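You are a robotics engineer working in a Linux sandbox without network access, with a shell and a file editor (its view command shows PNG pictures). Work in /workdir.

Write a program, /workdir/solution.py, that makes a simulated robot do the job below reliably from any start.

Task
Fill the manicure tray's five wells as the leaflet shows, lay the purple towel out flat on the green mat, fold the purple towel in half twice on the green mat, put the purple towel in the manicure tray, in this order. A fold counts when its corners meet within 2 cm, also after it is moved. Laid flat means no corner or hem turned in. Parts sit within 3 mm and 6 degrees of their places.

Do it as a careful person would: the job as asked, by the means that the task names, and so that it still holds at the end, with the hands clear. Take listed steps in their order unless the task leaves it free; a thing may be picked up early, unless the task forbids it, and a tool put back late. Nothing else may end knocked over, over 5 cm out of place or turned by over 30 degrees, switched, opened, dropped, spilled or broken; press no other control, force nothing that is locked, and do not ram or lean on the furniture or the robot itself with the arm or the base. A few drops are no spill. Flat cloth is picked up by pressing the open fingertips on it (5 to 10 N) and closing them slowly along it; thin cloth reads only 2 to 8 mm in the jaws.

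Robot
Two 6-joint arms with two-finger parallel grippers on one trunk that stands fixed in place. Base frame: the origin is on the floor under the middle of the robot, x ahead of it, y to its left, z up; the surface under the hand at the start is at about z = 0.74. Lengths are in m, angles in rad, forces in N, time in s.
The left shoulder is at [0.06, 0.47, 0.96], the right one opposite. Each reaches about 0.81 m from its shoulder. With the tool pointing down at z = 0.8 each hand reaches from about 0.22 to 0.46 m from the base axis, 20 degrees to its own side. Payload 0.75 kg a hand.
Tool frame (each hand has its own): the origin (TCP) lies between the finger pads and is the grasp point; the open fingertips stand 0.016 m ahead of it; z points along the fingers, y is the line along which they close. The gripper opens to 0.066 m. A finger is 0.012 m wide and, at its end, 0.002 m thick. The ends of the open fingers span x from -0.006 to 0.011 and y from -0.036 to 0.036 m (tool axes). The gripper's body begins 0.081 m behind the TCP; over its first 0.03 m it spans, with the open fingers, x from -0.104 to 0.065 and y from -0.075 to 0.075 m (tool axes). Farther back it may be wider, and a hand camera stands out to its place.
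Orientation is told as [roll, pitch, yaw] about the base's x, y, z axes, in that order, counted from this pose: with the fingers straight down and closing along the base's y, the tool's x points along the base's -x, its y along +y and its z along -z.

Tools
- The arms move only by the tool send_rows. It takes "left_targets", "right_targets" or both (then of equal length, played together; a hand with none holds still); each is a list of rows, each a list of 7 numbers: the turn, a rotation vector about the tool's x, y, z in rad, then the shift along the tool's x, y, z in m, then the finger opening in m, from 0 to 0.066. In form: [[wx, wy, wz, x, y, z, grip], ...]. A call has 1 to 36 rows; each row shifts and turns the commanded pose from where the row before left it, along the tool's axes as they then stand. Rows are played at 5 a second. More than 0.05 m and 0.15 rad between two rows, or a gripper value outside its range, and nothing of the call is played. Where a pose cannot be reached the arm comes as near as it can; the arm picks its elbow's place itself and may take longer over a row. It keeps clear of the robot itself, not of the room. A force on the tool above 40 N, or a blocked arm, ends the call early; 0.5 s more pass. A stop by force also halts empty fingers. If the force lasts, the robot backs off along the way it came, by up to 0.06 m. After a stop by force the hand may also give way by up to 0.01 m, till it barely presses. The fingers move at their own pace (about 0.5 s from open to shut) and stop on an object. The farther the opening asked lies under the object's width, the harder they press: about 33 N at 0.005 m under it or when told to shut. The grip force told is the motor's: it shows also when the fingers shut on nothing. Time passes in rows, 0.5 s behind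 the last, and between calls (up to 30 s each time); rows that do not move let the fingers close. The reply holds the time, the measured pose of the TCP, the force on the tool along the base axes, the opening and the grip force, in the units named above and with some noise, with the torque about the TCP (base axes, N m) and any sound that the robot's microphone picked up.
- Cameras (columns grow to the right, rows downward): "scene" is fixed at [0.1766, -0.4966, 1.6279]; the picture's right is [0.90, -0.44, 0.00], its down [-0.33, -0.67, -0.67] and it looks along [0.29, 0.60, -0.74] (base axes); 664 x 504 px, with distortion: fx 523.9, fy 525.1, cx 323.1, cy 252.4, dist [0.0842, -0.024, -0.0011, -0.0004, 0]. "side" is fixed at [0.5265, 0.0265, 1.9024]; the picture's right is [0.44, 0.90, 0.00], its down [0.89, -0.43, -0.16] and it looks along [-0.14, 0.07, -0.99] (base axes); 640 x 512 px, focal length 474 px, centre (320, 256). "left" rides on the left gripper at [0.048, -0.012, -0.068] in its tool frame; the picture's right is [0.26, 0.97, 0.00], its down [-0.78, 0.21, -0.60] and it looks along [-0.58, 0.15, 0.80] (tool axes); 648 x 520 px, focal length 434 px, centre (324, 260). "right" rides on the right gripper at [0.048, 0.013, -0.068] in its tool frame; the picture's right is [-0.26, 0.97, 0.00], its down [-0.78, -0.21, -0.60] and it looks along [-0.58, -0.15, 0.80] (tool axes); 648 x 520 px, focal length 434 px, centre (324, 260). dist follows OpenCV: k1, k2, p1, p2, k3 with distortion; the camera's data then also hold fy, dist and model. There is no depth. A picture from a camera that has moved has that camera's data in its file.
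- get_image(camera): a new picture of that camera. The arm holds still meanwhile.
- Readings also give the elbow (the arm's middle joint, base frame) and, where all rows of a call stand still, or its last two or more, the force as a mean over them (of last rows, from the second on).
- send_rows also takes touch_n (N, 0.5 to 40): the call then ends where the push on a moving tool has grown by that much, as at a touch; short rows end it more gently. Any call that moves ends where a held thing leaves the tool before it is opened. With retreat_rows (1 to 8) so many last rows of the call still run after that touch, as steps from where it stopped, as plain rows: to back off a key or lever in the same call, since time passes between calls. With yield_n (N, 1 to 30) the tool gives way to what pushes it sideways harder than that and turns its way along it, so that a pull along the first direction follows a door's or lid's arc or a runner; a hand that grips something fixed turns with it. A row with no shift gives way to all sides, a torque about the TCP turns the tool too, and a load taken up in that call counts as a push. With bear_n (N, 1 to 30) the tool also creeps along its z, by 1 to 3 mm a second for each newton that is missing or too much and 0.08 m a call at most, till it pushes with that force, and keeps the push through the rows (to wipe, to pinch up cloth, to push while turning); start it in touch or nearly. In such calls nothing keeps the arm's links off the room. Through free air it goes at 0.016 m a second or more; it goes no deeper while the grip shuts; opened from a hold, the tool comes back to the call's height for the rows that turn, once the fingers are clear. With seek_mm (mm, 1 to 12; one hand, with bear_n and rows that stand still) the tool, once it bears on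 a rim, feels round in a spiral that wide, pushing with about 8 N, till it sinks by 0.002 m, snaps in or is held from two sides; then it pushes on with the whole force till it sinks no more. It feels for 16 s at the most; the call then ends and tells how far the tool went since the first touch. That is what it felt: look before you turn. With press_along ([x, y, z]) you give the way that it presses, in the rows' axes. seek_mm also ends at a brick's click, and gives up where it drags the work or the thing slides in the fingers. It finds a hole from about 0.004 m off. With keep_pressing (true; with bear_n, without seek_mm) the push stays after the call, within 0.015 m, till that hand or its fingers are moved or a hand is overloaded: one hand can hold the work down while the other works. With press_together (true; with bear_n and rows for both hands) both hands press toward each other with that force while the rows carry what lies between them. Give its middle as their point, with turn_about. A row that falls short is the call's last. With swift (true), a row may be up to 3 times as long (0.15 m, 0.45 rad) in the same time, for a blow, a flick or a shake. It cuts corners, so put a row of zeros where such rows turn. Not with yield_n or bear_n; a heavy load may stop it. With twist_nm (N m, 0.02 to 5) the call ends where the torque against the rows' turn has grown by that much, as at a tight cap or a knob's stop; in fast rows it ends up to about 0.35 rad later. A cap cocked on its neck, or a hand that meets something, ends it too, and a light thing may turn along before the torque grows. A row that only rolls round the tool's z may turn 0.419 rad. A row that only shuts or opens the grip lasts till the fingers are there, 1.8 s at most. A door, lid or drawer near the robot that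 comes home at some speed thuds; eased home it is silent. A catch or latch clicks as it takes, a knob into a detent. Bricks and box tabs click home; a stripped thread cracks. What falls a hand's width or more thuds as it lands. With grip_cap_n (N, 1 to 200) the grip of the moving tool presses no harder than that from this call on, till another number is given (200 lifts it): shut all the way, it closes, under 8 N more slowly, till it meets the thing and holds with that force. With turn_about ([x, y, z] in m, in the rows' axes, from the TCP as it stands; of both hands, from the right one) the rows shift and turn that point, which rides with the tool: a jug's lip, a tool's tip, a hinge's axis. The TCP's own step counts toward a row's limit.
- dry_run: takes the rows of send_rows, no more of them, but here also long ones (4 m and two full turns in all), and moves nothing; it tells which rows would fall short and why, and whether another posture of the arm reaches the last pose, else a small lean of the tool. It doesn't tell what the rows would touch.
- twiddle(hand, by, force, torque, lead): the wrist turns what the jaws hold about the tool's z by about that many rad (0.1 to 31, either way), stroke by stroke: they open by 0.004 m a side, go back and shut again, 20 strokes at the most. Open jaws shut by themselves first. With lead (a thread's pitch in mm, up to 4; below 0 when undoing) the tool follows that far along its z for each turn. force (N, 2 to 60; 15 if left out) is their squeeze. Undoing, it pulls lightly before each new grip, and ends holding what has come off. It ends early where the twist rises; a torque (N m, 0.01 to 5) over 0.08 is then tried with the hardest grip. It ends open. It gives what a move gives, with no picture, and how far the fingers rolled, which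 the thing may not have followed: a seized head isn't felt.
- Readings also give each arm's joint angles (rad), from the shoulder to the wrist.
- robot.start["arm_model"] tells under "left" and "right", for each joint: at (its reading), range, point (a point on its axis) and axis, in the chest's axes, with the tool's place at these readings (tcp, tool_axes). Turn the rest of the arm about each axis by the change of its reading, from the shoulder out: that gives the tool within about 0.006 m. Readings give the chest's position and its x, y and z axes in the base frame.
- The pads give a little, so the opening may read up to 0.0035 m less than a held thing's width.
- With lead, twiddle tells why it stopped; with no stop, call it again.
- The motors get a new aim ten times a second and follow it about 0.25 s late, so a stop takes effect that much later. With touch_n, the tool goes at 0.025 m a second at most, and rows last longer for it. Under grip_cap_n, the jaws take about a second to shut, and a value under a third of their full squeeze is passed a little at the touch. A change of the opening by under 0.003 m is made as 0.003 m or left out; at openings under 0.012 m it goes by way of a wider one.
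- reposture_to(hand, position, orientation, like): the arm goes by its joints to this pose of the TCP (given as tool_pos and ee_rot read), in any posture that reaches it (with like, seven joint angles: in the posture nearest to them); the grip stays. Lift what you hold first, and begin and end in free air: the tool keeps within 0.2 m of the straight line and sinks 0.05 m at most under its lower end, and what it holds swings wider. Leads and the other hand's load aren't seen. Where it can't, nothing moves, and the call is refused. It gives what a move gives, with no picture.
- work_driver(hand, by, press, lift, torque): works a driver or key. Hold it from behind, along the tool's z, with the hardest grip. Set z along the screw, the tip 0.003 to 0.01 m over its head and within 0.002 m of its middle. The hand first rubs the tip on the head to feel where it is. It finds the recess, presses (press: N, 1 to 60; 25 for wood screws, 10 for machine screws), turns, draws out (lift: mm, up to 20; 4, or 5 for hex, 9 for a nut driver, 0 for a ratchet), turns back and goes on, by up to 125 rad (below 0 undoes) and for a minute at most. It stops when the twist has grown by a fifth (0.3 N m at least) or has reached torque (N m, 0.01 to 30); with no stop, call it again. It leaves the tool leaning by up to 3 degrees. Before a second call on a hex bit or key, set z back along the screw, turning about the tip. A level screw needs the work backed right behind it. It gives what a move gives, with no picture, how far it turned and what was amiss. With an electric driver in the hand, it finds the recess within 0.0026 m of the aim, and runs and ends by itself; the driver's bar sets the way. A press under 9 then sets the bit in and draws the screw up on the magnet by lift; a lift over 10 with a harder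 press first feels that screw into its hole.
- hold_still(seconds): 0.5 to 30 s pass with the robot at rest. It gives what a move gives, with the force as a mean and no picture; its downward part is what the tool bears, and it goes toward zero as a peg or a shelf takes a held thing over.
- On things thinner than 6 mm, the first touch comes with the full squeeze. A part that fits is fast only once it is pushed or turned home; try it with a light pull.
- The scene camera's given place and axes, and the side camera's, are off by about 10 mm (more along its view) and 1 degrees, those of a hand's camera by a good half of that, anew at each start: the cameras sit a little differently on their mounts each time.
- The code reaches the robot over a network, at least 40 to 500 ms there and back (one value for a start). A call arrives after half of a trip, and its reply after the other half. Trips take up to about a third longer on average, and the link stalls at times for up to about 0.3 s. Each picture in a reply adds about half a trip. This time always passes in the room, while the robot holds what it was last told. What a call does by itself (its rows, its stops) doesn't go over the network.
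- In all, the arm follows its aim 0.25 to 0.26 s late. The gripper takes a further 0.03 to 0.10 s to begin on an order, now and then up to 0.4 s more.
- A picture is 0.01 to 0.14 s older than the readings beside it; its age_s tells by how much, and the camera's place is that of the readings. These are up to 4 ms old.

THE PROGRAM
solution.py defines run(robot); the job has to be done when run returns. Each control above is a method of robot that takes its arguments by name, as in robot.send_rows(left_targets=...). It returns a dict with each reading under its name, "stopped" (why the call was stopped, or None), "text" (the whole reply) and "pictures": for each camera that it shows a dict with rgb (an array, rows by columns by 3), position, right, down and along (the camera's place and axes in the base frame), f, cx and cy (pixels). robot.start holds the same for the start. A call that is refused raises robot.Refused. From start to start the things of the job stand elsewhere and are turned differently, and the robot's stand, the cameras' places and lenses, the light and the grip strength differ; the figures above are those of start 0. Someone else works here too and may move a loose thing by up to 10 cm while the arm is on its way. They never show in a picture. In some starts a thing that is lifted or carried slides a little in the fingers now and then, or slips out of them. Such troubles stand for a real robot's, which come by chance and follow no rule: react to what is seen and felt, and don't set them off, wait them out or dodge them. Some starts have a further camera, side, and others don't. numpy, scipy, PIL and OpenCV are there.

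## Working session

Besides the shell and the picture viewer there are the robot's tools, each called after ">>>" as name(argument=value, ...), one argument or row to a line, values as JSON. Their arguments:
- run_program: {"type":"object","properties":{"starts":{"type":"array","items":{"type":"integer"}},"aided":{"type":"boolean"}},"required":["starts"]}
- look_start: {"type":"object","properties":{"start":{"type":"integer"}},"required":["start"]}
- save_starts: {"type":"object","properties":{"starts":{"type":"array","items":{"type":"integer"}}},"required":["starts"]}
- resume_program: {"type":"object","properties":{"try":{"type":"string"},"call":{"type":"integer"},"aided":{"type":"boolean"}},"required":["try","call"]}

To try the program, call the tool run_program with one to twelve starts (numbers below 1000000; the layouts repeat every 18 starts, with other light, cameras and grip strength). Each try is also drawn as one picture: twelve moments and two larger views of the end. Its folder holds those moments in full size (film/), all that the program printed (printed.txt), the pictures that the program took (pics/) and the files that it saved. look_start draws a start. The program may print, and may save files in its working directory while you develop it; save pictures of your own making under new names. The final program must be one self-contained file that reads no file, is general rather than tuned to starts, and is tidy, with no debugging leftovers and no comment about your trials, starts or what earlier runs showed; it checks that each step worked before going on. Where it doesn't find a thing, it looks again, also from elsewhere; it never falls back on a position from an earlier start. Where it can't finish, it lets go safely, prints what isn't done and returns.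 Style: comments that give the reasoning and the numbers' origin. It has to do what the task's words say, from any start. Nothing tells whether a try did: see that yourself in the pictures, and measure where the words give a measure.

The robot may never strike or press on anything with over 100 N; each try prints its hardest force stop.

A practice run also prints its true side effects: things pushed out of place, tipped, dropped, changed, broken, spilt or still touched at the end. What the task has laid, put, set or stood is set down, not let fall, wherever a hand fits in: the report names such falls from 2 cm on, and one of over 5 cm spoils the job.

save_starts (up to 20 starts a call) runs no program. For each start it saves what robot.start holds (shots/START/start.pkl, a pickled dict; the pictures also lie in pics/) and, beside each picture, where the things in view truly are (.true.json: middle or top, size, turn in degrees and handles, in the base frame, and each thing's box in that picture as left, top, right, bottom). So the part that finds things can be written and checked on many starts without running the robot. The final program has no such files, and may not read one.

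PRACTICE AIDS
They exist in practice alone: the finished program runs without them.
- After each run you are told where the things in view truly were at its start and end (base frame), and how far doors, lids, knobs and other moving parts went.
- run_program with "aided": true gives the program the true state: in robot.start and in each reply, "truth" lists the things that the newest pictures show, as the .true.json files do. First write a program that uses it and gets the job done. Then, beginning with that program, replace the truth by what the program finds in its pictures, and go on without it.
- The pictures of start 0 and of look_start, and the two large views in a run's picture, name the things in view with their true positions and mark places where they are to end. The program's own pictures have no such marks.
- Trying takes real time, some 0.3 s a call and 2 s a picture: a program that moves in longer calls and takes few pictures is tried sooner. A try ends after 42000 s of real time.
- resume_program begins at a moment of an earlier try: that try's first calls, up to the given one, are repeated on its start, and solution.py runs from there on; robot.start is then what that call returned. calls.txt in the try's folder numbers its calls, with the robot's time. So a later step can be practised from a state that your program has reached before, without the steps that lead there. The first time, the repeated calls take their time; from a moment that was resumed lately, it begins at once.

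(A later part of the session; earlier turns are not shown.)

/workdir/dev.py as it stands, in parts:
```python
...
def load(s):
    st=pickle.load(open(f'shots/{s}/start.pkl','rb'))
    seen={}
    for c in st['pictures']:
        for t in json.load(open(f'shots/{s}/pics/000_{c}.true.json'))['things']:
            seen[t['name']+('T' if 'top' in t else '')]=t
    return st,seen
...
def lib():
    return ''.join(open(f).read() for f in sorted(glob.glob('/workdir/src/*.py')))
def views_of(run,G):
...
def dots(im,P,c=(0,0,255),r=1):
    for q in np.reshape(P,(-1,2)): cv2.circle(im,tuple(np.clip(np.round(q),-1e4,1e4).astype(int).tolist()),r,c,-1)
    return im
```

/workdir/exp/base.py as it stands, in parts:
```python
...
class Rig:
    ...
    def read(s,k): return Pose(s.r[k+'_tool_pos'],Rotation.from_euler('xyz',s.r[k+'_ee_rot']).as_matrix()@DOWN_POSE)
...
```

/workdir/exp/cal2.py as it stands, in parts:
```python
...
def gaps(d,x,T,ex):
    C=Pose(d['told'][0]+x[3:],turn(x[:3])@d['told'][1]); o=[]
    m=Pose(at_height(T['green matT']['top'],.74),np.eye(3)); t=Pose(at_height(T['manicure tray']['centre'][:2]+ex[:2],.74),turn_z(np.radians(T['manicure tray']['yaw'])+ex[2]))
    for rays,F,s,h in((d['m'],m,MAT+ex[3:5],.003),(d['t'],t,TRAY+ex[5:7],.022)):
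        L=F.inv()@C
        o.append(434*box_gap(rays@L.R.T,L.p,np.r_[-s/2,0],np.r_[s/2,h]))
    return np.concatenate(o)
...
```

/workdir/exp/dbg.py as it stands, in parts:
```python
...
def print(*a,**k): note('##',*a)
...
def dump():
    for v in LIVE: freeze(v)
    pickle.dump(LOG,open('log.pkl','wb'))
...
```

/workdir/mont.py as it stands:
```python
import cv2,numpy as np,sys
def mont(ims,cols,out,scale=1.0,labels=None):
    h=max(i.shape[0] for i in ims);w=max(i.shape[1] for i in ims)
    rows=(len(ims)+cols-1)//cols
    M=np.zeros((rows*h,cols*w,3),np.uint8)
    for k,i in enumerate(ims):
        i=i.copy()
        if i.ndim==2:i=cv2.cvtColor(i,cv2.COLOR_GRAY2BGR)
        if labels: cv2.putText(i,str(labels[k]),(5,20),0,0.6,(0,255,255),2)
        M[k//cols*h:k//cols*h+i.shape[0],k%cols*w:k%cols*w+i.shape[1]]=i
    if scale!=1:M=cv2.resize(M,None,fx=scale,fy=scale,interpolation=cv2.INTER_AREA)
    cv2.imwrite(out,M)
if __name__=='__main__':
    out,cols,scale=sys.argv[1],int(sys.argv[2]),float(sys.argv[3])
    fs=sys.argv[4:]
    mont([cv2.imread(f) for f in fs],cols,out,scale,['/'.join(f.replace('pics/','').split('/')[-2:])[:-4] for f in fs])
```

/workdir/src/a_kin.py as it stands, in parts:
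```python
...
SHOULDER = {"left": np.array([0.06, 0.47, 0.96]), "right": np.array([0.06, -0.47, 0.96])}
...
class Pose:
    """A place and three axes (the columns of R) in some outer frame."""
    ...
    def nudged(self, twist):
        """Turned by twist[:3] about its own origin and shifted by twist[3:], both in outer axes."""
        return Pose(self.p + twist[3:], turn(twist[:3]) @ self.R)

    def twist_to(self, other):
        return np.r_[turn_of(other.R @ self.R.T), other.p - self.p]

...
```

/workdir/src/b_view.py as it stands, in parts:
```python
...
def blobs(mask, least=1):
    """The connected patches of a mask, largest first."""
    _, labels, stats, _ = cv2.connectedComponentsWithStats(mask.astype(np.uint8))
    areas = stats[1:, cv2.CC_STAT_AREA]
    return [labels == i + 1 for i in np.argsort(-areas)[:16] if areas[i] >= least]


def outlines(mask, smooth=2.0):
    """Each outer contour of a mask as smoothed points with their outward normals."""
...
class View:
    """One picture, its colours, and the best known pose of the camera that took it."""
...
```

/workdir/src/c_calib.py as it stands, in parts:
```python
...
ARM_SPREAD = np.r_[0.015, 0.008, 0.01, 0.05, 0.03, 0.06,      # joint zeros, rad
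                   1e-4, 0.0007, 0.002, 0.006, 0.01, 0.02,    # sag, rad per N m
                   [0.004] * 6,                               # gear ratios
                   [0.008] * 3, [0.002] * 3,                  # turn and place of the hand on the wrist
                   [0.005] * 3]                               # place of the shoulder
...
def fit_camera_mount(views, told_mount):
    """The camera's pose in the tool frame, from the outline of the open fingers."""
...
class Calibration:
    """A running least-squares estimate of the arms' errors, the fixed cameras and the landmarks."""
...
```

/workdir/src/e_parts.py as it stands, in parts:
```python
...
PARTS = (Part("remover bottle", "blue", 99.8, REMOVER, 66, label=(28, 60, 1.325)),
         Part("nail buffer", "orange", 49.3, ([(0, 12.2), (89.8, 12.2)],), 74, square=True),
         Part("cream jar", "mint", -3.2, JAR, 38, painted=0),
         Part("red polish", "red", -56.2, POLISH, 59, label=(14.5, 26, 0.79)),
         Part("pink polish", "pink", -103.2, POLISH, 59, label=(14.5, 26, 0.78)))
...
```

```bash
cd /workdir; python3 - <<'E'
import re,glob,numpy as np
for d in sorted(glob.glob('runs/108_*')+glob.glob('runs/101_*')):
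    L=open(d+'/notes.txt').read().split('\n')
    R={'l':[],'r':[]}
    for i,l in enumerate(L):
        if '   down' in l:
            fail='not in the fingers' in L[i+1]
            for m in re.finditer(r'([lr]) w([\d.]+) nip\[([^\]]*)\] miss\[([^\]]*)\]',l):
                if float(m[2])<42: R[m[1]].append([*map(float,m[3].split()),float(m[4].split()[2]),fail])
    print(d[5:],end=' ')
    for k in 'lr':
        a=np.array(R[k])
        if len(a): print(k,len(a),'nipz %.0f/%.0f/%.0f'%tuple(np.percentile(a[:,2],[10,50,90])),'miss %.0f/%.0f/%.0f'%tuple(np.percentile(a[:,3],[10,50,90])),'fail',int(a[:,4].sum()),end=' | ')
    print()
E
cat src/c_calib.py
```

```text
101_start102 l 17 nipz 3/5/10 miss -13/-11/-8 fail 0 | r 16 nipz 7/10/10 miss -19/-18/-14 fail 0 | 
101_start103 l 18 nipz 5/6/12 miss -15/-12/-10 fail 0 | r 16 nipz 3/4/6 miss -14/-11/-10 fail 1 | 
101_start105 l 4 nipz 4/4/6 miss -11/-10/-6 fail 0 | r 4 nipz 5/7/10 miss -17/-13/-10 fail 0 | 
101_start106 l 16 nipz 4/6/11 miss -15/-12/-10 fail 0 | r 17 nipz 4/5/7 miss -16/-13/-12 fail 0 | 
101_start90 l 19 nipz 4/6/11 miss -13/-10/-9 fail 0 | r 15 nipz 3/5/6 miss -14/-12/-9 fail 0 | 
101_start91 l 17 nipz 5/7/12 miss -15/-12/-11 fail 0 | r 16 nipz 4/6/7 miss -14/-13/-11 fail 0 | 
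101_start92 l 16 nipz 5/6/14 miss -16/-13/-12 fail 0 | r 15 nipz 5/6/8 miss -18/-14/-12 fail 0 | 
101_start93 l 15 nipz 4/6/12 miss -16/-13/-10 fail 0 | r 16 nipz 4/5/7 miss -16/-13/-12 fail 0 | 
101_start94 l 18 nipz 5/6/13 miss -17/-12/-11 fail 0 | r 16 nipz 4/6/6 miss -14/-13/-11 fail 0 | 
101_start97 l 13 nipz 4/5/8 miss -14/-11/-8 fail 0 | r 15 nipz 1/5/8 miss -15/-11/-8 fail 0 | 
101_start98 l 18 nipz 1/2/4 miss -11/-9/-5 fail 1 | r 18 nipz 4/6/11 miss -18/-14/-11 fail 0 | 
101_start99 l 22 nipz 4/5/10 miss -15/-11/-9 fail 0 | r 20 nipz 5/6/7 miss -15/-14/-11 fail 0 | 
108_start105 l 16 nipz 3/6/10 miss -13/-11/-7 fail 0 | r 15 nipz 5/8/10 miss -20/-15/-11 fail 0 | 
108_start808 l 12 nipz 4/6/13 miss -13/-12/-8 fail 0 | r 11 nipz 4/5/5 miss -13/-12/-9 fail 0 | 
108_start809 l 13 nipz 4/6/14 miss -14/-10/-10 fail 0 | r 13 nipz 4/5/6 miss -13/-12/-10 fail 0 | 
108_start829 l 15 nipz 5/6/13 miss -15/-11/-10 fail 0 | r 15 nipz 2/6/8 miss -16/-13/-11 fail 0 | 
108_start852 l 15 nipz 4/6/14 miss -13/-11/-9 fail 0 | r 14 nipz 4/6/9 miss -17/-12/-9 fail 0 | 
108_start854 l 12 nipz 0/3/12 miss -15/-8/-5 fail 0 | r 10 nipz 3/6/7 miss -15/-14/-10 fail 0 | 
108_start867 l 17 nipz 4/6/11 miss -17/-12/-10 fail 0 | r 14 nipz 4/6/8 miss -16/-14/-11 fail 0 | 
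108_start869 l 13 nipz 4/6/11 miss -12/-11/-10 fail 0 | r 12 nipz 4/6/7 miss -15/-14/-10 fail 0 | 
108_start873 
108_start874 l 15 nipz 4/5/7 miss -14/-12/-9 fail 5 | r 24 nipz -10/-8/-7 miss -1/1/2 fail 20 | 
108_start877 l 14 nipz 5/6/11 miss -15/-11/-9 fail 0 | r 14 nipz 4/4/7 miss -13/-11/-10 fail 0 | 
108_start894 l 16 nipz 3/5/13 miss -16/-11/-8 fail 0 | r 13 nipz 4/6/7 miss -15/-13/-11 fail 0 | 


# ======================================================================================
# Calibration: where the hands and the cameras truly are
# ======================================================================================

# The mat and the tray serve as calibration targets. Sizes measured in pictures; the tray's
# x axis points to its row of wells.
LANDMARKS = {"mat": np.array([0.369, 0.469, 0.0022]), "tray": np.array([0.275, 0.255, 0.0217])}

# Cross sections of a finger in mm (z, x from, x to, y from, y to; y counts outward from the
# jaw's face), fitted to the fingers' outline in the hand cameras.
FINGER = np.array([[16, -1.8, 8.2, 0.1, 1.7], [-24, -14.1, 16.8, 3.2, 18.1], [-33, -18, 27, 4, 23],
                   [-45, -24, 31, 5, 25], [-55, -24, 29, 5, 26], [-81, -22, 22, 5, 26]]) / 1000
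FINGER_MIDDLE = 0.003   # the fingertips' middle lies this far along the tool's x

# One standard deviation of each thing that may be wrong with an arm's readings. Together they
# give the few millimetres and 2 to 6 degrees that the data sheet names.
ARM_SPREAD = np.r_[0.015, 0.008, 0.01, 0.05, 0.03, 0.06,      # joint zeros, rad
                   1e-4, 0.0007, 0.002, 0.006, 0.01, 0.02,    # sag, rad per N m
                   [0.004] * 6,                               # gear ratios
                   [0.008] * 3, [0.002] * 3,                  # turn and place of the hand on the wrist
                   [0.005] * 3]                               # place of the shoulder
FIXED_CAMERA_SPREAD = np.r_[[0.02] * 3, [0.015] * 3]
PLAY_SPREAD = np.r_[[0.0015] * 3, [0.0004] * 3]               # what no model foresees, per picture
UNKNOWN_PLACE = np.array([0.05, 0.05, 0.2])
EDGE_NOISE = 2.0    # pixels; generous, because neighbouring edge points err together


def finger_corners(sections, width, sign):
    return np.array([[x, sign * (y + width / 2), z] for z, x0, x1, y0, y1 in sections
                     for x in (x0, x1) for y in (y0, y1)])


def fit_camera_mount(views, told_mount):
    """The camera's pose in the tool frame, from the outline of the open fingers."""
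    # Across pictures the background averages out, while the black fingers stay put.
    bright = np.mean([view.value for view in views], axis=0)
    dark = bright < 0.55 * np.median(bright[:100])
    points, normals = (np.vstack(part) for part in zip(*[outlines(b)[0] for b in blobs(dark, 3000)[:2]]))
    steps = np.arange(-4.0, 4.01, 0.5)
    profile = sample(bright, points[:, None] + steps[:, None] * normals[:, None])
    rise = profile[:, -1:] - profile[:, :1]
    inside = np.clip((profile[:, -1:] - profile) / (np.abs(rise) + 1e-6), 0, 1)
    points = points + normals * (steps[0] - 0.25 + 0.5 * inside.sum(1))[:, None]
    points = points[views[0].shows(points, 6) & (rise[:, 0] > 0.1) & (points[:, 1] < 400)][::2]
    wedge = [FINGER[0], FINGER[0] + 1.3 * (FINGER[1] - FINGER[0])]   # the straight part that shows

    def gaps(twist):
        return np.min([hull_gap(points, views[0].project(finger_corners(wedge, OPEN, sign), told_mount.nudged(twist)))
                       for sign in (-1, 1)], axis=0) / EDGE_NOISE

    twist, _ = robust_fit(gaps, np.zeros(6), [0.006] * 3 + [0.007] * 3, [40, 30, 20, 10, 5, 3, 2, 1, 1, 0.7])
    return told_mount.nudged(twist)


def gravity_torques(points, axes, tool):
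    """Rough weight torque on each joint; the masses need only be in proportion."""
    masses = ((1, 0.8, (points[1] + points[2]) / 2), (2, 0.7, (points[2] + points[3]) / 2),
              (4, 0.3, tool.outer([0, 0, -0.16])), (5, 0.5, tool.outer([-0.015, 0, -0.1])))
    torques = np.zeros(6)
    for last, mass, centre in masses:
        arms = centre - points
        torques[:last + 1] += 9.81 * mass * (axes[:, 1] * arms[:, 0] - axes[:, 0] * arms[:, 1])[:last + 1]
    return torques


def outline_gap(rays, eye, landmark):
    """Angle by which a camera's rays pass outside a landmark; `eye` is its pose in that one's frame."""
    size = LANDMARKS[landmark]
    return box_gap(rays @ eye.R.T, eye.p, size * [-0.5, -0.5, 0], size * [0.5, 0.5, 1])


class Calibration:
    """A running least-squares estimate of the arms' errors, the fixed cameras and the landmarks."""

    def __init__(self, start):
        spreads = {name: ARM_SPREAD if name in SHOULDER else FIXED_CAMERA_SPREAD for name in start["pictures"]}
        spreads.update({name: UNKNOWN_PLACE for name in LANDMARKS})
        ends = np.cumsum([len(spread) for spread in spreads.values()])
        self.slot = {name: slice(end - len(spreads[name]), end) for name, end in zip(spreads, ends)}
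        self.x = np.zeros(ends[-1])
        self.cov = np.diag(np.concatenate(list(spreads.values())) ** 2)
        self.told_mount = {side: read_pose(start, side).inv() @ View(side, start["pictures"][side]).told
                           for side in SHOULDER}
        self.mount = dict(self.told_mount)

    def frame(self, landmark, x=None):
        place = (self.x if x is None else x)[self.slot[landmark]]
        return Pose(at_height(place, TABLE_Z), turn_z(place[2]))

    def put(self, landmark, place):
        """Start a landmark afresh from a rough (x, y, yaw)."""
        self.x[self.slot[landmark]] = place
        self.loosen(landmark, UNKNOWN_PLACE)

    def loosen(self, name, spread):
        self.cov[self.slot[name], self.slot[name]] += np.diag(np.square(spread))

    def true_tool(self, side, read, joints, x=None):
        """Where the tool is, given where it is read."""
        e = (self.x if x is None else x)[self.slot[side]]
        points, axes, plain = joint_frames(side, joints)
        bent = joints + e[:6] + e[6:12] * gravity_torques(points, axes, plain) + e[12:18] * joints
        tool = joint_frames(side, bent)[2] @ plain.inv() @ read @ Pose(e[21:24], turn(e[18:21]))
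        return tool.shifted(e[24:27])

    def reading_for(self, side, tool):
        """The inverse of true_tool."""
        read = tool
        for _ in range(3):
            read = read @ self.true_tool(side, read, joints_for(side, read)).inv() @ tool
        return read

    def camera_pose(self, view, x=None):
        name = view.camera
        if name not in SHOULDER:
            return view.told.nudged((self.x if x is None else x)[self.slot[name]])
        return self.true_tool(name, view.told @ self.told_mount[name].inv(), view.joints, x) @ self.mount[name]

    def _slopes(self, view):
        """The camera's twist for a unit change of each unknown."""
        slopes = np.zeros((len(self.x), 6))
        if view.camera not in SHOULDER:
            slopes[self.slot[view.camera]] = np.eye(6)
            return slopes
        points, axes, tool = joint_frames(view.camera, view.joints)
        by_joint = np.c_[axes, np.cross(axes, view.pose.p - points)]
        still = np.zeros((3, 3))
        slopes[self.slot[view.camera]] = np.vstack([
            by_joint, by_joint * gravity_torques(points, axes, tool)[:, None], by_joint * view.joints[:, None],
            np.c_[tool.R.T, np.cross(tool.R.T, view.pose.p - tool.p)], np.c_[still, tool.R.T], np.c_[still, np.eye(3)]])
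        return slopes

    def gaps(self, view, landmark, pose=None, x=None):
        """Pixels by which a view's edge points miss a landmark's outline."""
        eye = self.frame(landmark, x).inv() @ (pose or view.pose)
        return view.f * outline_gap(view.marks[landmark], eye, landmark)

    def adjust(self, views, scales, learn=True):
        """Fit all unknowns to the views' landmark edges; `scales` as in robust_fit.

        Each view also gets a little play of its own, which is eliminated before each solve.
        With `learn` the result becomes the prior for later views.
        """
        x, prior = self.x.copy(), np.linalg.inv(self.cov)
        play = np.zeros((len(views), 6))
        for scale in scales:
            normal, pull, own = prior.copy(), prior @ (self.x - x), []
            for view, twist in zip(views, play):
                view.pose = self.camera_pose(view, x).nudged(twist)
                slopes = self._slopes(view)
                own_normal, own_pull, link = np.diag(PLAY_SPREAD ** -2), -twist / PLAY_SPREAD ** 2, 0 * slopes
                for landmark in view.marks:
                    gaps = self.gaps(view, landmark, x=x)
                    rates = np.array([self.gaps(view, landmark, view.pose.nudged(step), x) - gaps
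                                      for step in np.eye(6) * 1e-5]) / 1e-5
                    weighted = rates / (EDGE_NOISE * (1 + (gaps / scale) ** 2)) ** 2
                    square, miss = weighted @ rates.T, weighted @ gaps
                    both = slopes.copy()   # moving the landmark is the same as moving the camera back
                    both[self.slot[landmark]] = -np.array([
                        [0, 0, 0, 1, 0, 0], [0, 0, 0, 0, 1, 0],
                        [*UP, *np.cross(UP, view.pose.p - self.frame(landmark, x).p)]])
                    normal += both @ square @ both.T
                    pull -= both @ miss
                    own_normal, own_pull, link = own_normal + square, own_pull - miss, link + both @ square
                own_cov = np.linalg.inv(own_normal)
                normal -= link @ own_cov @ link.T
                pull -= link @ own_cov @ own_pull
                own.append((own_cov, own_pull, link))
            step = np.linalg.solve(normal, pull)
            x += step
            play += [own_cov @ (own_pull - link.T @ step) for own_cov, own_pull, link in own]
        for view, twist in zip(views, play):
            view.pose = self.camera_pose(view, x).nudged(twist)
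        if learn:
            self.x, self.cov = x, np.linalg.inv(normal)
        return x


def read_pose(reply, side):
    return Pose(reply[side + "_tool_pos"], Rotation.from_euler("xyz", reply[side + "_ee_rot"]).as_matrix() @ DOWN_POSE)


def read_joints(reply, side):
    return np.delete(reply[side + "_joint angles"], 2)   # the third of the seven is a dummy


def bare_table(view):
    return (view.sat < 0.19) & (view.value > 0.25)


def mark_landmark(view, landmark, frame, slack, clutter=False):
    """Note in the view the rays along the outline of a landmark that lies within `slack` of `frame`.

    `clutter` masks the things whose own outlines must not be taken for it.
    """
    size = LANDMARKS[landmark]
    mask = np.zeros(view.shape, bool)
    for patch in blobs(view.paint("green" if landmark == "mat" else "wood") & ~view.hidden, 200):
        spots = frame.inner(view.on_level(np.argwhere(patch)[::15, ::-1], TABLE_Z + size[2] / 2))
        if np.mean(np.all(np.abs(spots[:, :2]) < size[:2] / 2 + slack, axis=1)) > 0.6:
            mask |= patch
    ground = bare_table(view) if landmark == "mat" else bare_table(view) | view.paint("green")
    points = view.edge_points(mask, ground & np.logical_not(clutter))
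    view.marks.pop(landmark, None)
    if len(points) >= 20:
        view.marks[landmark] = view.rays(points)


def tray_votes(view, frame, clutter):
    """For pixels 4 to 20 mm inside and outside the tray's expected outline, whether they bear it out."""
    pixels = np.argwhere(~(view.hidden | clutter)[::5, ::5]) * 5
    rows, columns = pixels.T
    spots = view.on_level(pixels[:, ::-1], TABLE_Z)
    gaps = outline_gap(view.rays(pixels[:, ::-1]), frame.inv() @ view.pose, "tray") * norm(spots - view.pose.p)
    wood, ground = view.paint("wood")[rows, columns], (bare_table(view) | view.paint("green"))[rows, columns]
    telling = (np.abs(np.abs(gaps) - 0.012) < 0.008) & (wood | ground) & (norm(spots - frame.p) < 0.3)
    return (wood == (gaps < 0))[telling]


class Grid:
    """A map of part of the table, seen from above; rows run along x, columns along y."""

    def __init__(self, low, high, cell):
        self.low, self.cell = np.asarray(low, float)[:2], cell
        self.xy = np.stack(np.meshgrid(np.arange(low[0], high[0], cell), np.arange(low[1], high[1], cell),
                                       indexing="ij"), axis=-1)
        self.shape = self.xy.shape[:2]

    def cells(self, xy):
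        """(column, row) of points, as `sample` and OpenCV take them."""
        return ((np.asarray(xy)[..., :2] - self.low) / self.cell)[..., ::-1]

    def points(self, cells):
        return np.asarray(cells)[..., ::-1] * self.cell + self.low


WORK_AREA = ((0.12, -0.75), (0.92, 0.9))   # all of the table that either arm can reach


def search_landmark(views, landmark):
    """Rough (x, y, yaw) of the mat or the tray anywhere in the work area, or None."""
    size, grid = LANDMARKS[landmark], Grid(*WORK_AREA, 0.005)
    votes, seen = np.zeros(grid.shape), np.zeros(grid.shape)
    for view in views:
        pixels = view.project(at_height(grid.xy, TABLE_Z + size[2] * 0.7))
        vote = view.paint("green" if landmark == "mat" else "wood").astype(float) - bare_table(view)
        vote = sample(vote, pixels) * view.shows(pixels)
        votes, seen = votes + vote, seen + np.abs(vote)
    votes = (votes / np.maximum(seen, 1)).astype(np.float32)
    offsets = Grid((-0.35, -0.35), (0.3525, 0.3525), grid.cell).xy
    best = (0.45, None)   # a clear view of the real thing scores near 1
    for yaw in np.radians(np.arange(-90, 90, 3)):
        beyond = (np.abs(offsets @ turn_z(yaw)[:2, :2]) - size[:2] / 2).max(axis=-1)
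        inside, rim = beyond < 0, (beyond >= 0) & (beyond < 0.025)
        score = cv2.filter2D(votes, -1, (0.7 * inside / inside.sum() - 0.3 * rim / rim.sum()).astype(np.float32),
                             borderType=cv2.BORDER_CONSTANT)
        if score.max() > best[0]:
            best = (score.max(), np.r_[grid.xy.reshape(-1, 2)[score.argmax()], yaw])
    return best[1]
```

```bash
cd /workdir; cat src/f_bench.py | sed -n 1,150p; cat dev.py | head -60; ls runs/108_start874 | head -20
```

```text
# ======================================================================================
# The workplace: what stands where, and how a hand gets about in it
# ======================================================================================

TRAVEL_Z = TABLE_Z + 0.22   # a carried bottle clears a standing one at this height of the TCP

# The bench's fixed surroundings in the mat's frame, measured in the scene camera's pictures.
WALL_Y = 0.575              # the wall on the left
TABLE_FRONT = -0.225        # the table's front edge
BOARDS = ((0.19, -0.26, 0.26), (0.135, -1.1, -0.48))   # leaflet stands: front foot x, y from, y to
BOARD_SLOPE, BOARD_HEIGHT = 0.6, 0.27                  # they lean back by 0.6 rad
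OTHER_KIT = ((-0.15, -1.1, 0.0), (0.15, -0.565, 0.05))  # someone else's work, to the right
PLINTH = ((-0.3, -0.7, 0.0), (0.18, 0.7, 0.845))       # the robot's own, in the base frame


class Bench:
    """What is known of the things on the table, and the moves that keep clear of them."""

    def __init__(self, rig):
        self.rig, self.cal = rig, rig.cal
        self.places = {}     # part -> pose of its foot, for the parts that stand or lie about
        self.loads = {}      # side -> (part, its pose in the tool's frame)
        self.heap = None     # search tree of points in the towel, as long as that is only in the way

    @property
    def mat(self):
        return self.cal.frame("mat")

    @property
    def tray(self):
        return self.cal.frame("tray")

    def ground(self, xy):
        """The points of the table, the mat or the tray that lie at these places."""
        points = at_height(xy, TABLE_Z)
        for landmark, size in LANDMARKS.items():
            local = self.cal.frame(landmark).inner(points)[..., :2]
            points[..., 2] = np.where(np.all(np.abs(local) < size[:2] / 2, axis=-1), TABLE_Z + size[2], points[..., 2])
        sunken = box_distance(self.tray.inner(points)[..., :2], *COMPARTMENT) < 0
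        points[..., 2] = np.where(sunken, TABLE_Z + TRAY_FLOOR, points[..., 2])
        return points

    # ---- clearance ----

    def gap(self, points, ignore=(), ground=True):
        """The least distance from these points to anything known."""
        local = self.mat.inner(points)
        gaps = [WALL_Y - local[:, 1], box_distance(local, *OTHER_KIT), box_distance(points, *PLINTH)]
        for foot, y_from, y_to in BOARDS:
            front = (foot - local[:, 0]) * np.cos(BOARD_SLOPE) + local[:, 2] * np.sin(BOARD_SLOPE)
            gaps.append(np.max([front, y_from - local[:, 1], local[:, 1] - y_to, local[:, 2] - BOARD_HEIGHT], axis=0))
        if ground:
            gaps.append(points[:, 2] - MAT_Z)
        if "tray" not in ignore:
            size = LANDMARKS["tray"]
            gaps.append(box_distance(self.tray.inner(points), size * [-0.5, -0.5, 0], size * [0.5, 0.5, 1]))
        gaps += [part.distance(pose.inner(points)) for part, pose in self.places.items() if part not in ignore]
        if self.heap is not None:   # soft, and known only by a hull that is too large
            gaps.append(0.004 + self.heap.query(points, distance_upper_bound=0.04)[0])
        return float(np.min(gaps))

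    def room(self, side, tool, width=OPEN, ignore=(), touching=False):
        """The gap round the arm at a pose; with `touching`, the fingertips may be on the ground."""
        body, jaws = arm_points(side, tool), jaw_points(width)
        if side in self.loads and self.loads[side][0] not in ignore:
            part, held = self.loads[side]
            jaws = np.vstack([jaw_points(part.grip_width), held.outer(part.skin)])
        return min(self.gap(body, ignore), self.gap(tool.outer(jaws), ignore, ground=not touching))

    def apart(self, side, tool, other=None):
        """The gap between this arm at a pose and the other one, where it is or at `other`."""
        other = other or self.rig.aim[OTHER[side]]
        clouds = [np.vstack([arm_points(arm, pose), pose.outer(jaw_points(OPEN))])[::2]
                  for arm, pose in ((side, tool), (OTHER[side], other))]
        return float(cdist(*clouds).min())

    def allows(self, side, tool, spare=0.012):
        return reachable(side, tool, -0.015) and reachable(side, self.cal.reading_for(side, tool), spare)

    # ---- travel ----

    def hub(self, side, yaw=None):
        """A pose in free air in front of the shoulder, where the hand can turn any way."""
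        place = SHOULDER[side] + [0.27, MIRROR[side] * 0.10, 0.05]
        return Pose(place, tool_axes(heading(outward(side, place)) if yaw is None else yaw))

    def _swing(self, side, start, end):
        """Poses from start to end with the joints moving evenly, so that none runs into its stop."""
        first, last = joints_for(side, start), joints_for(side, end)
        path = []
        for share in np.linspace(0, 1, 3 + int(np.abs(last - first).max() / 0.2))[1:-1]:
            pose = joint_frames(side, first + share * (last - first))[2]
            path.append(pose.shifted(UP * max(0.0, min(start.p[2], end.p[2]) - pose.p[2])))
        return path + [end]

    def route(self, side, goal, height=TRAVEL_Z):
        """Up to the travel height, across, and down; by way of the hub where that gives more room."""
        start = self.rig.aim[side]
        up, over = (drawn_in(side, pose.shifted(UP * max(0.0, height - pose.p[2])), 0.012) for pose in (start, goal))
        best = None
        for pull in (0.0, 0.3, 0.6, 1.0):
            stops = [up]
            for end in (up, over) if pull else ():
                q, home = joints_for(side, end), joints_for(side, self.hub(side))
                stops.append(joint_frames(side, q + pull * (home - q) * [1, 1, 1, 1, 1, 0])[2])
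            path = [pose for a, b in zip(stops, stops[1:] + [over]) for pose in self._swing(side, a, b)]
            room = min(self.room(side, pose) for pose in path[:-1])
            if best is None or room > best[0] + 0.003:
                best = (room, path)
            if room > min(0.03, self.room(side, up), self.room(side, over)) - 0.002:
                break
        return [up] + best[1] + [goal]

    def low_height(self, side, goal):
        """The lowest travel height at which hand and load keep 2 cm from everything, or nearest to that."""
        def room(height):
            route = self.route(side, goal, height)[1:-1]
            between = [a.blend(b, share) for a, b in zip(route, route[1:]) for share in (0.25, 0.5, 0.75)]
            return min(0.02, *(self.room(side, pose) for pose in route + between))

        best = (-np.inf, None)
        for height in max(self.rig.aim[side].p[2], goal.p[2]) + np.array([0.0, 0.025, 0.05, 0.08, 0.12]):
            best = max(best, (round(room(height), 3), -height))
            if best[0] >= 0.02:
                break
        return -best[1]

    def travel(self, goals, height=TRAVEL_Z, step=0.035, **options):
        routes = {}
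        for side, goal in goals.items():
            if side in self.rig.adrift:
                self.rig.move(side, self.route(side, goal, height)[0])
                self.rig.refresh_command(side)
            self.rig.trim[side][:] = 0
            routes[side] = self.route(side, goal, height)
        count = max(len(route) for route in routes.values())
        routes = {side: route + route[-1:] * (count - len(route)) for side, route in routes.items()}
        if len(routes) == 2 and min(self.apart("left", *pair) for pair in zip(routes["left"], routes["right"])) < 0.05:
            first = max(SHOULDER, key=lambda side: MIRROR[side] * self.rig.aim[side].p[1])   # it is in the other's way
            self.rig.follow({first: routes.pop(first)}, step, **options)
        self.rig.follow(routes, step, **options)

    # ---- looking ----

    def viewpoint(self, side, target, yaw, distance, lean=0.0, other=None):
        """A tool pose that has the target in the gap between the open fingers, or None.

        The hand leans outward by as much more than `lean` as it takes to get there. It keeps
import json,pickle,cv2,numpy as np
from mont import mont
def load(s):
    st=pickle.load(open(f'shots/{s}/start.pkl','rb'))
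    seen={}
    for c in st['pictures']:
        for t in json.load(open(f'shots/{s}/pics/000_{c}.true.json'))['things']:
            seen[t['name']+('T' if 'top' in t else '')]=t
    return st,seen
def loadpic(path):
    p=json.load(open(path[:-4]+'.json')); p={k:(np.array(v) if isinstance(v,list) else v) for k,v in p.items()}
    p['rgb']=cv2.imread(path)[:,:,::-1].copy(); return p
def proj(p,P):
    R=np.array([p['right'],p['down'],p['along']]); X=(np.array(P)-p['position'])@R.T
    x=X[:,:2]/X[:,2:]
    if 'dist' in p:
        k1,k2,p1,p2,k3=p['dist']; r2=(x**2).sum(1,keepdims=True)
        x=x*(1+k1*r2+k2*r2**2)
    return x*[p['f'],p.get('fy',p['f'])]+[p['cx'],p['cy']],X[:,2]
def rect(c,size,yaw,z,n=40):
    a=np.radians(yaw);R=np.array([[np.cos(a),-np.sin(a)],[np.sin(a),np.cos(a)]])
    C=np.array([[1,1],[1,-1],[-1,-1],[-1,1],[1,1]])*np.array(size[:2])/2@R.T+c[:2]
    P=np.vstack([np.linspace(C[i],C[i+1],n) for i in range(4)])
    return np.c_[P,np.full(len(P),z)]
import glob,os
def lib():
    return ''.join(open(f).read() for f in sorted(glob.glob('/workdir/src/*.py')))
def views_of(run,G):
    L=pickle.load(open(f'/workdir/runs/{run}/log.pkl','rb'))
    class A:
        log=L
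        def __len__(s):return len(L)
        def __getitem__(s,i):
            e=L[i];p=dict(e['pic']);p['rgb']=cv2.imdecode(p['rgb'],1)
            v=G['View'](e['cam'],p,e['gains']);v.pose=G['Pose'](*e['pose']);v.hidden=np.unpackbits(e['hidden'])[:v.shape[0]*v.shape[1]].reshape(v.shape)>0
            v.joints=e["joints"];x=e["x"][e["slot"]["tray"]];v.tray=G["Pose"]([x[0],x[1],.74],G["turn_z"](x[2]));v.e=e;v.bgr=p['rgb'][:,:,::-1].copy();v.idx=i;return v
    return A()
def dots(im,P,c=(0,0,255),r=1):
    for q in np.reshape(P,(-1,2)): cv2.circle(im,tuple(np.clip(np.round(q),-1e4,1e4).astype(int).tolist()),r,c,-1)
    return im
calls.txt
ckpt_1016.pkl
ckpt_1035.pkl
ckpt_1079.pkl
ckpt_1099.pkl
ckpt_1142.pkl
ckpt_1212.pkl
ckpt_1235.pkl
ckpt_1276.pkl
ckpt_1318.pkl
ckpt_1361.pkl
ckpt_1381.pkl
ckpt_1449.pkl
ckpt_1490.pkl
ckpt_1506.pkl
ckpt_1522.pkl
ckpt_1592.pkl
ckpt_1616.pkl
ckpt_1657.pkl
ckpt_1698.pkl
```

```bash
cd /workdir; python3 - <<'E'
import pickle,glob,numpy as np
from dev import *
exec(lib())
np.set_printoptions(precision=1,suppress=True,linewidth=200)
def _dec(o):
    return Pose(o[1],o[2]) if o[0]=='P' else PARTS[o[1]] if o[0]=='Q' else {_dec(k):_dec(v) for k,v in o[1]} if o[0]=='D' else o[1]
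for d in sorted(glob.glob('runs/108_*')+glob.glob('runs/101_*')):
    f=sorted(glob.glob(d+'/ckpt_*'))
    if not f: continue
    c=_dec(pickle.load(open(f[0],'rb'))['cal'])
    print(d[5:],*[ (c['told_mount'][k].twist_to(c['mount'][k])*1000) for k in ('left','right')], *['%.1f'%np.abs(c['x'][c['slot'][k]]/ARM_SPREAD).max() for k in ('left','right')])
E
```

```text
101_start102 [ 0.8 -6.   3.4  4.7  0.2  3.1] [-14.   -5.6  12.5 -14.   -0.4   9.3] 1.4 2.2
101_start103 [ 7.5 -5.4  0.4 -9.3  3.   6.2] [-11.3  -3.4   6.1  -3.3   0.1   5.2] 1.5 2.2
101_start105 [-1.8 -8.2 -7.  -7.8  1.3  4.2] [ -1.4  -3.5 -10.4   5.1  -1.4  -5.4] 3.8 1.9
101_start106 [12.8 -3.3 -5.8  4.9  6.2  3.6] [-10.5   4.5  -8.5   2.8  -0.9  -3.1] 0.8 1.2
101_start90 [ -5.  -11.3   0.2   2.4   3.9  -3.8] [-7.1 -1.5 -2.8 -1.1  0.4 -8.5] 0.8 1.3
101_start91 [10.  -5.4  0.7  0.4  2.6  2.2] [-4.   4.9 -5.   1.   4.1 -1.9] 1.4 1.2
101_start92 [ 4.4 -0.8  8.4  0.1 -3.8  3.3] [  0.9 -11.6 -11.8   1.1   5.1  -6. ] 0.9 1.6
101_start93 [-2.  -3.2  0.2  1.   5.6  2.8] [-2.5  1.6  3.6 -5.1  3.7 -5.1] 0.8 1.1
101_start94 [  6.2  -7.3  -7.7   4.8   4.8 -11.7] [-8.4 -7.5  0.2 -9.7  1.9  6.7] 1.1 1.3
101_start97 [-0.3  1.1  0.4  4.7 -1.7 -7.9] [ -8.8 -13.4   3.2  -9.   -1.9   7.6] 1.2 0.8
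101_start98 [12.1 -5.2  7.9  5.8 -3.3 -8.1] [  6.2  -6.3  -3.4   6.7   3.3 -12.6] 2.2 1.0
101_start99 [ -3.2  -3.6   8.8  21.2  -1.5 -14.2] [-0.3 -5.7 -5.7 -6.  -3.5 -3.7] 1.5 1.1
108_start105 [-1.6 -8.6 -7.  -7.7  1.3  4.2] [ -1.4  -3.5 -10.3   5.1  -1.4  -5.4] 1.2 1.8
108_start808 [ 7.8 -7.1 -0.7 -5.3 -7.4 -0.1] [ 5.7 -5.3 -7.7  0.5 -0.6 -3.1] 1.5 1.4
108_start809 [ -1.5  -8.6 -12.5  -3.5   0.8 -10.5] [ 7.6 -1.5 -1.5 -0.1 -8.6 -0.3] 0.8 1.5
108_start829 [ 0.1 -7.1 -0.4  4.  -0.  -3.3] [-9.9 -5.8 -0.  -2.2  4.3 -0.5] 1.0 1.1
108_start852 [10.4 -6.5 -0.2 -4.1  4.9  5.1] [-5.6  4.1 -9.1  3.7 -0.2 -2.9] 0.6 0.9
108_start854 [ 5.  -4.5  3.2 -7.8  1.6 -1.8] [-0.8 -6.4  5.2 -0.7 -8.8 -0. ] 1.8 0.9
108_start867 [ 3.8 -9.6 -7.3 -5.8 -0.5  8.7] [-8.2 -5.6 16.  -8.9  0.8  9. ] 0.8 0.9
108_start869 [-1.8 -2.7 -3.7 -0.2  5.6  7.5] [-14.9  -5.6   7.    4.9   6.1  -7.1] 0.8 1.1
108_start874 [-0.1  1.   8.1  0.4  5.1 -3. ] [-27.3  -7.5  27.7   9.7 -13.8 -26.4] 2.6 9.1
108_start877 [ 5.5 -0.4  7.8  0.8 -1.9  0. ] [-3.5 -3.7 -1.3  0.5  5.9  2.4] 1.5 2.2
108_start894 [ 4.5 -7.1 -1.4  1.2  2.5 -7.8] [ 5.  -4.8 -4.2  0.5 -0.8 -3. ] 1.4 0.6
```

```bash
cd /workdir; sed -n 150,280p src/f_bench.py; cat > exp/mo1.py <<'E'
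import pickle,glob,numpy as np,os
from dev import *
exec(lib())
np.set_printoptions(precision=1,suppress=True,linewidth=200)
ims=[]
for run,side in (('108_start874','right'),('101_start99','left'),('101_start102','right'),('108_start874','left')):
    V=views_of(run,globals())
    vs=[V[i] for i in range(24) if V.log[i]['cam']==side]
    print(run,[(v.idx,v.e['n']) for v in vs])
    vs=vs[:int(os.environ.get('K',7))]
    bright=np.mean([v.value for v in vs],axis=0)
    dark=bright<0.55*np.median(bright[:100])
    im=np.dstack([(bright.clip(0,1)*255).astype(np.uint8)]*3)
    for b in blobs(dark,3000)[:2]: dots(im,outlines(b)[0][0][::3])
    ims.append(im)
cv2.imwrite('v/m.png',np.vstack([np.hstack(ims[:2]),np.hstack(ims[2:])]))
E
python3 - < exp/mo1.py
```

```text
        The hand leans outward by as much more than `lean` as it takes to get there. It keeps
        away from the other hand, if that one's pose is given as `other`.
        """
        window = unit([-0.4, -0.1 * MIRROR[side], 0.9])
        bearing = heading(outward(side, target))
        for extra in np.arange(0, 1.0, 0.07):
            for twist in (0.0, 0.3, -0.3):
                R = tool_axes(yaw + twist, lean + extra, bearing)
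                tool = Pose(target - R @ (window * distance + self.cal.told_mount[side].p), R)
                if (tool.p[0] > 0.2 and self.allows(side, tool, 0.02) and self.room(side, tool) > 0.035
                        and (other is None or self.apart(side, tool, other) > 0.07)):
                    return tool
        return None

    def fixed_views(self, pictures=None):
        """Pictures of the fixed cameras, leaving out one that is dazzled."""
        views = [self.rig.look(camera, pictures and pictures[camera]) for camera in self.rig.fixed_cameras]
        return [view for view in views if np.median(view.value) < 0.93 and view.paint("green").any()]

    def clutter(self, view):
        """Where the parts are in a view, with a margin."""
        poses = {**self.places, **{part: self.rig.tool(side) @ held for side, (part, held) in self.loads.items()}}
        mask = np.zeros(view.shape, bool)
        for part, pose in poses.items():
            points = pose.outer(part.skin + 0.005 * unit((part.skin - UP * part.height / 2) / [1, 1, 3]))
            if view.pose.inner(points)[:, 2].min() > 0.01:
                mask |= hull_mask(view.shape, view.project(points))
        return grown(mask, 5)

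    def mark(self, view, slack=0.02, landmarks=tuple(LANDMARKS)):
        clutter = self.clutter(view)
        for landmark in landmarks:
            mark_landmark(view, landmark, self.cal.frame(landmark), slack, clutter)

    def find_landmarks_roughly(self):
        pictures = self.rig.robot.start["pictures"]
        views = [self.rig.look(side, pictures[side]) for side in SHOULDER] + self.fixed_views(pictures)
        for yaw in (0.0, 0.8, -0.8, None):
            found = {landmark: search_landmark(views, landmark) for landmark in LANDMARKS}
            if all(place is not None for place in found.values()):
                for landmark, place in found.items():
                    self.cal.put(landmark, place)
                return
            if yaw is not None:
                self.rig.follow({side: [self.hub(side, yaw * MIRROR[side])] for side in SHOULDER}, rest=1)
                views += [self.rig.look(side) for side in SHOULDER] + self.fixed_views()
        raise Setback("the mat or the tray is nowhere to be seen")

    def survey(self):
        """Calibrate by showing both hand cameras the landmarks from many sides. Returns the views."""
        self.find_landmarks_roughly()
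        half = LANDMARKS["mat"] / 2
        middle, tray = self.mat.p, self.tray.p
        near_left, far_left, near_right, far_right = (self.mat.outer(half * [x, y, 0]) for y in (1, -1) for x in (-1, 1))
        # (target, yaw, distance, lean): the yaws and leans vary so that each wrist joint's error shows.
        tour = {"left": [(tray, 1.1, 0.36, 0), (tray, 0.1, 0.40, 0), (tray, 0.0, 0.36, 0.5), (far_left, -0.6, 0.36, 0.3),
                         (middle, -1.2, 0.50, 0.2), (tray, -1.3, 0.34, 0.2), (near_left, -2.3, 0.32, 0),
                         (near_left, -0.6, 0.33, 0), (near_left, 1.2, 0.36, 0)],
                "right": [(middle, 1.2, 0.48, 0.2), (far_right, 0.6, 0.36, 0.3), (near_right, 2.3, 0.30, 0),
                          (far_right, 2.0, 0.36, 0.3), (near_right, 0.9, 0.42, 0.4), (near_right, 0.3, 0.32, 0),
                          (far_right, -0.7, 0.36, 0.3), (near_right, -1.0, 0.34, 0), (near_right, 1.5, 0.38, 0)]}
        views = []
        for stop in range(len(tour["left"])):
            goals = {side: self.viewpoint(side, *tour[side][stop]) or self.hub(side) for side in SHOULDER}
            self.travel(goals, rest=1)
            views += [self.rig.look(side) for side in SHOULDER]
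            if stop in (2, 5):
                views += self.fixed_views()
        for side in SHOULDER:
            own = [view for view in views if view.camera == side]
            for view in own:   # so far the fingers were masked where they are told to be
                view.hidden[:] = False
            self.cal.mount[side] = fit_camera_mount(own, self.cal.told_mount[side])
            for view in own:
                self.rig.hide_fingers(view, OPEN)
        for view in views:
            self.mark(view, 0.08, ["mat"])
        self.cal.adjust(views, [80, 60, 40, 25, 15, 8, 5, 3], learn=False)
        self.find_tray(views)
        for view in views:
            self.mark(view, 0.05)
        self.cal.adjust(views, [80, 60, 40, 25, 15, 8, 5, 3, 2, 1.5, 1.5])
        return views

    def find_tray(self, views):
        place = search_landmark(views, "tray")
        if place is None:
            raise Setback("the tray is nowhere to be seen")
        self.cal.put("tray", turn_wells_forward(views, place))

    def tray_in_place(self, views):
        votes = [tray_votes(view, self.tray, self.clutter(view)) for view in views]
        return sum(np.sum(~vote) for vote in votes) < 30 + 0.08 * sum(map(len, votes))

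    def register(self, views):
        """Refine the poses of fresh views by the landmarks' edges. Tells whether the tray is where it was."""
        in_place = self.tray_in_place(views)
        for view in views:
            self.mark(view, landmarks=LANDMARKS if in_place else ["mat"])
        self.cal.loosen("tray", [0.001, 0.001, 0.004])   # it is light, and a part going in may nudge it
        self.cal.adjust(views, [12, 6, 3, 2, 1.5])
        return in_place

    def sweep(self):
        """Registered pictures of the whole workplace from several sides; follows the tray if it has moved."""
        views = []
        for spot_left, spot_right, yaw in (((0.1, 0.42), (-0.05, -0.05), 0.5), ((-0.12, 0.45), (-0.1, -0.35), -0.4),
                                           ((-0.08, 0.15), (0.0, -0.35), 1.2), ((0.05, 0.42), (-0.1, -0.3), 0.1)):
            self.travel({side: self.viewpoint(side, self.mat.outer([*spot, 0]), yaw * MIRROR[side], 0.4) or self.hub(side)
                         for side, spot in (("left", spot_left), ("right", spot_right)) if side not in self.loads}, rest=1)
            views += [self.rig.look(side) for side in SHOULDER if side not in self.loads]
        views += self.fixed_views()
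        if not self.register(views):
            self.find_tray(views)
            for view in views:
                self.mark(view, 0.05)
                view.tray = self.tray
            self.cal.adjust(views, [40, 25, 15, 8, 5, 3, 2, 1.5])
        return views

    def find_heap(self, views):
        """Note where the towel is: in the places that look purple from all sides."""
        spots = Grid(*WORK_AREA, 0.01).xy.reshape(-1, 2)
        masks = [ndimage.binary_fill_holes(view.paint("purple")) for view in views]
        inside = []
        for z in TABLE_Z + np.arange(0.005, 0.1, 0.01):
            spots = spots[painted_share(views, masks, at_height(spots, z), 3) > 0.85]
            inside += list(at_height(spots, z))
        self.heap = cKDTree(inside) if inside else None
108_start874 [(1, 0), (5, 7), (7, 10), (9, 13), (13, 18), (15, 21), (17, 24), (21, 29), (23, 32)]
101_start99 [(0, 0), (4, 6), (6, 9), (8, 12), (12, 17), (14, 20), (16, 23), (20, 28), (22, 31)]
101_start102 [(1, 0), (5, 7), (7, 10), (9, 13), (13, 18), (15, 21), (17, 24), (21, 29), (23, 32)]
108_start874 [(0, 0), (4, 6), (6, 9), (8, 12), (12, 17), (14, 20), (16, 23), (20, 28), (22, 31)]
```

View /workdir/v/m.png

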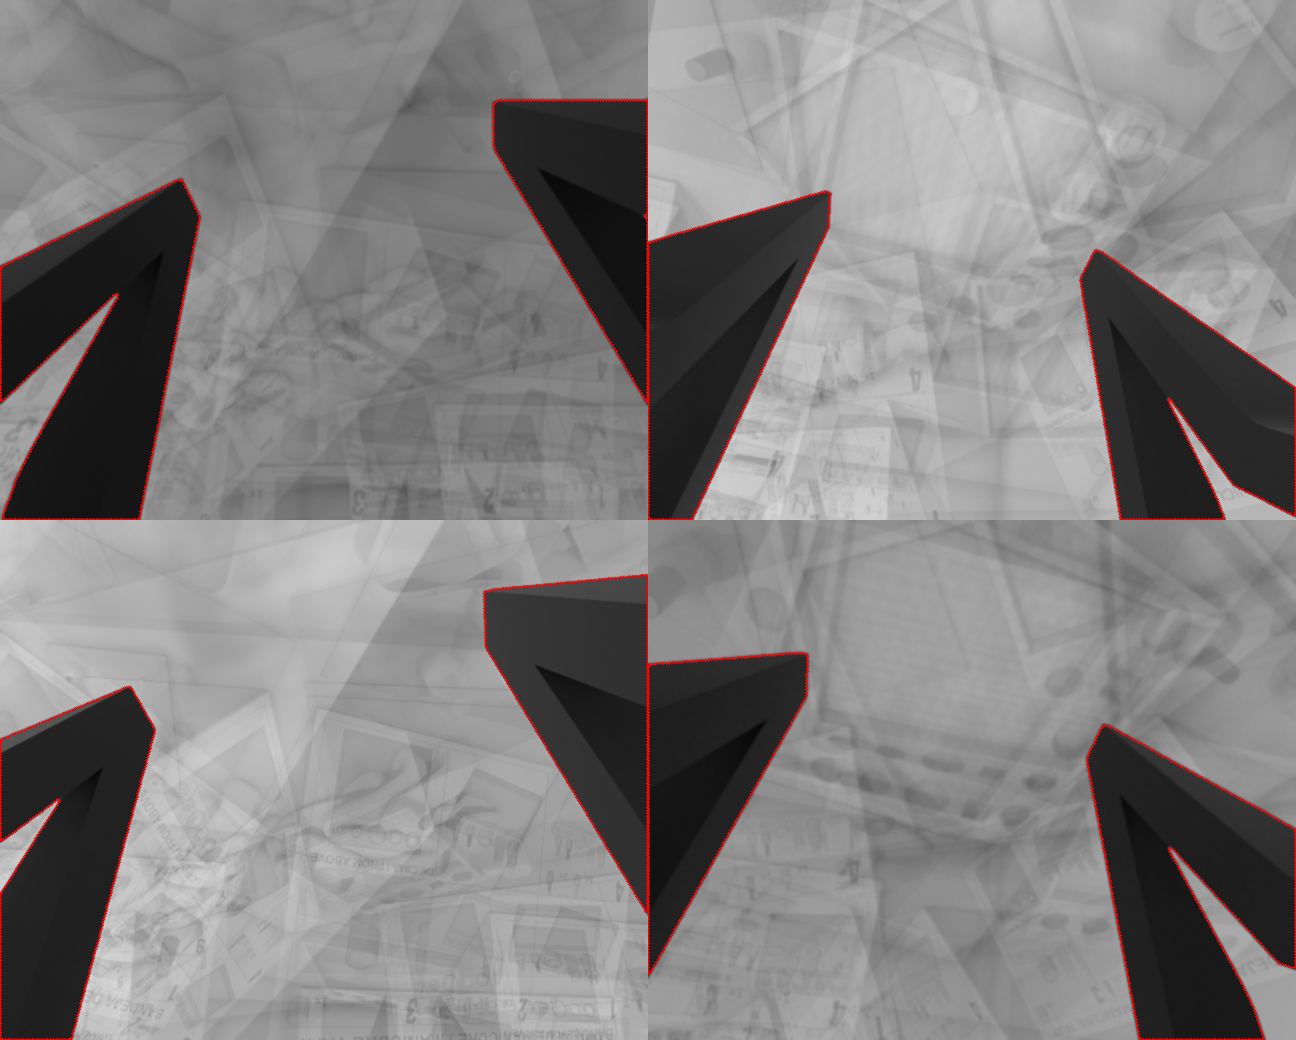

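```bash
cd /workdir; grep -n -A14 "^def hull_gap\|^def robust_fit\|^def outlines\|^def blobs" src/*.py | cut -d- -f3- | cut -c1-170 | head -70; cat > exp/mo2.py <<'E'
import pickle,glob,numpy as np,os
from dev import *
src=lib().replace("    return told_mount.nudged(twist)\n","    return twist,np.abs(gaps(twist))*2\n")
exec(src)
np.set_printoptions(precision=1,suppress=True,linewidth=200)
out={}
for s in sorted(map(int,os.listdir('shots'))):
    st=pickle.load(open(f'shots/{s}/start.pkl','rb'));cal=Calibration(st)
    for k in SHOULDER:
        try: t,g=fit_camera_mount([View(k,st['pictures'][k])],cal.told_mount[k])
        except Exception as e: print(s,k,e);continue
        out[s,k]=t,np.mean(g<1.5),len(g)
pickle.dump(out,open(os.environ['O'],'wb'))
T=np.array([v[0] for v in out.values()])*1000
print(len(T),T.mean(0),T.std(0),np.percentile([v[1]*100 for v in out.values()],[1,5,25,50]))
for k,v in out.items():
    if np.abs(v[0]).max()>.021 or v[1]<.6: print(k,v[0]*1000,'%.2f'%v[1],v[2])
E
O=/tmp/mo_a.pkl python3 - < exp/mo2.py
```

```text
src/b_view.py:42:def blobs(mask, least=1):
    """The connected patches of a mask, largest first."""
    _, labels, stats, _ = cv2.connectedComponentsWithStats(mask.astype(np.uint8))
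    areas = stats[1:, cv2.CC_STAT_AREA]
    return [labels == i + 1 for i in np.argsort(-areas)[:16] if areas[i] >= least]


src/b_view.py:49:def outlines(mask, smooth=2.0):
    """Each outer contour of a mask as smoothed points with their outward normals."""
    found = []
    for contour in cv2.findContours(mask.astype(np.uint8), cv2.RETR_EXTERNAL, cv2.CHAIN_APPROX_NONE)[0]:
        if len(contour) >= 12:
            points = ndimage.gaussian_filter1d(contour[:, 0].astype(float), smooth, axis=0, mode="wrap")
            found.append((points, left_of(unit(np.roll(points, -1, 0) - np.roll(points, 1, 0)))))
    return found


def white_gains(rgb, guess):
    """Channel gains that make the grey table and walls neutral; `guess` if too little of them shows."""
    def grey(gains, spread):
        return usable & (np.ptp(shares * gains, axis=1) < spread)


src/b_view.py:192:def hull_gap(points, corners):
    """Signed distance of plane points from the convex hull of `corners`; negative inside."""
    ring = corners[cv2.convexHull(corners.astype(np.float32), returnPoints=False)[:, 0]]
    normals = -left_of(unit(np.roll(ring, -1, 0) - ring))
    return (points @ normals.T - (ring * normals).sum(1)).max(axis=-1)


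def hull_mask(shape, corners):
    mask = np.zeros(shape, np.uint8)
    cv2.fillConvexPoly(mask, cv2.convexHull(np.round(corners * 8).astype(np.int32)), 1, shift=3)
    return mask > 0


src/b_view.py:205:def robust_fit(gaps, guess, spread, scales):
    """Gauss-Newton fit that holds each unknown near its guess and ignores outliers.

    `gaps` maps the unknowns to errors in pixels, `spread` is how far each unknown may be off,
    and `scales` gives, round by round, the error beyond which a point stops counting.
    """
    guess, spread = np.asarray(guess, float), np.asarray(spread, float)
    off = np.zeros(len(guess))
    for scale in scales:
        x = guess + off * spread
        errors = gaps(x)
        slopes = np.array([(gaps(x + step) - errors) / 1e-3 for step in np.diag(spread * 1e-3)])
        weighted = slopes / (1 + (errors / scale) ** 2) ** 2
        off -= np.linalg.solve(weighted @ slopes.T + np.eye(len(x)), weighted @ errors + off)
    x = guess + off * spread
280 [ 0.3 -4.   0.1 -0.   0.5  0.1] [7.  5.7 6.6 4.9 3.6 6.5] [43.  70.1 80.4 84.4]
(19, 'right') [-23.2   2.1  19.   -4.2   6.5  14.4] 0.11 496
(27, 'right') [-11.6   3.5  -1.3  11.5   1.7 -22. ] 0.80 506
(810, 'right') [ -2.6  -0.6 -21.9  11.3  -0.6 -24.4] 0.49 644
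(816, 'left') [ -3.8  -0.9  37.   11.9   0.2 -22.8] 0.44 610
(854, 'left') [ -3.2   2.7 -11.9  -6.5   1.   -5.9] 0.40 548
(874, 'right') [ 2.4 -2.5  3.1 -5.9 -6.  -2.9] 0.27 480
```

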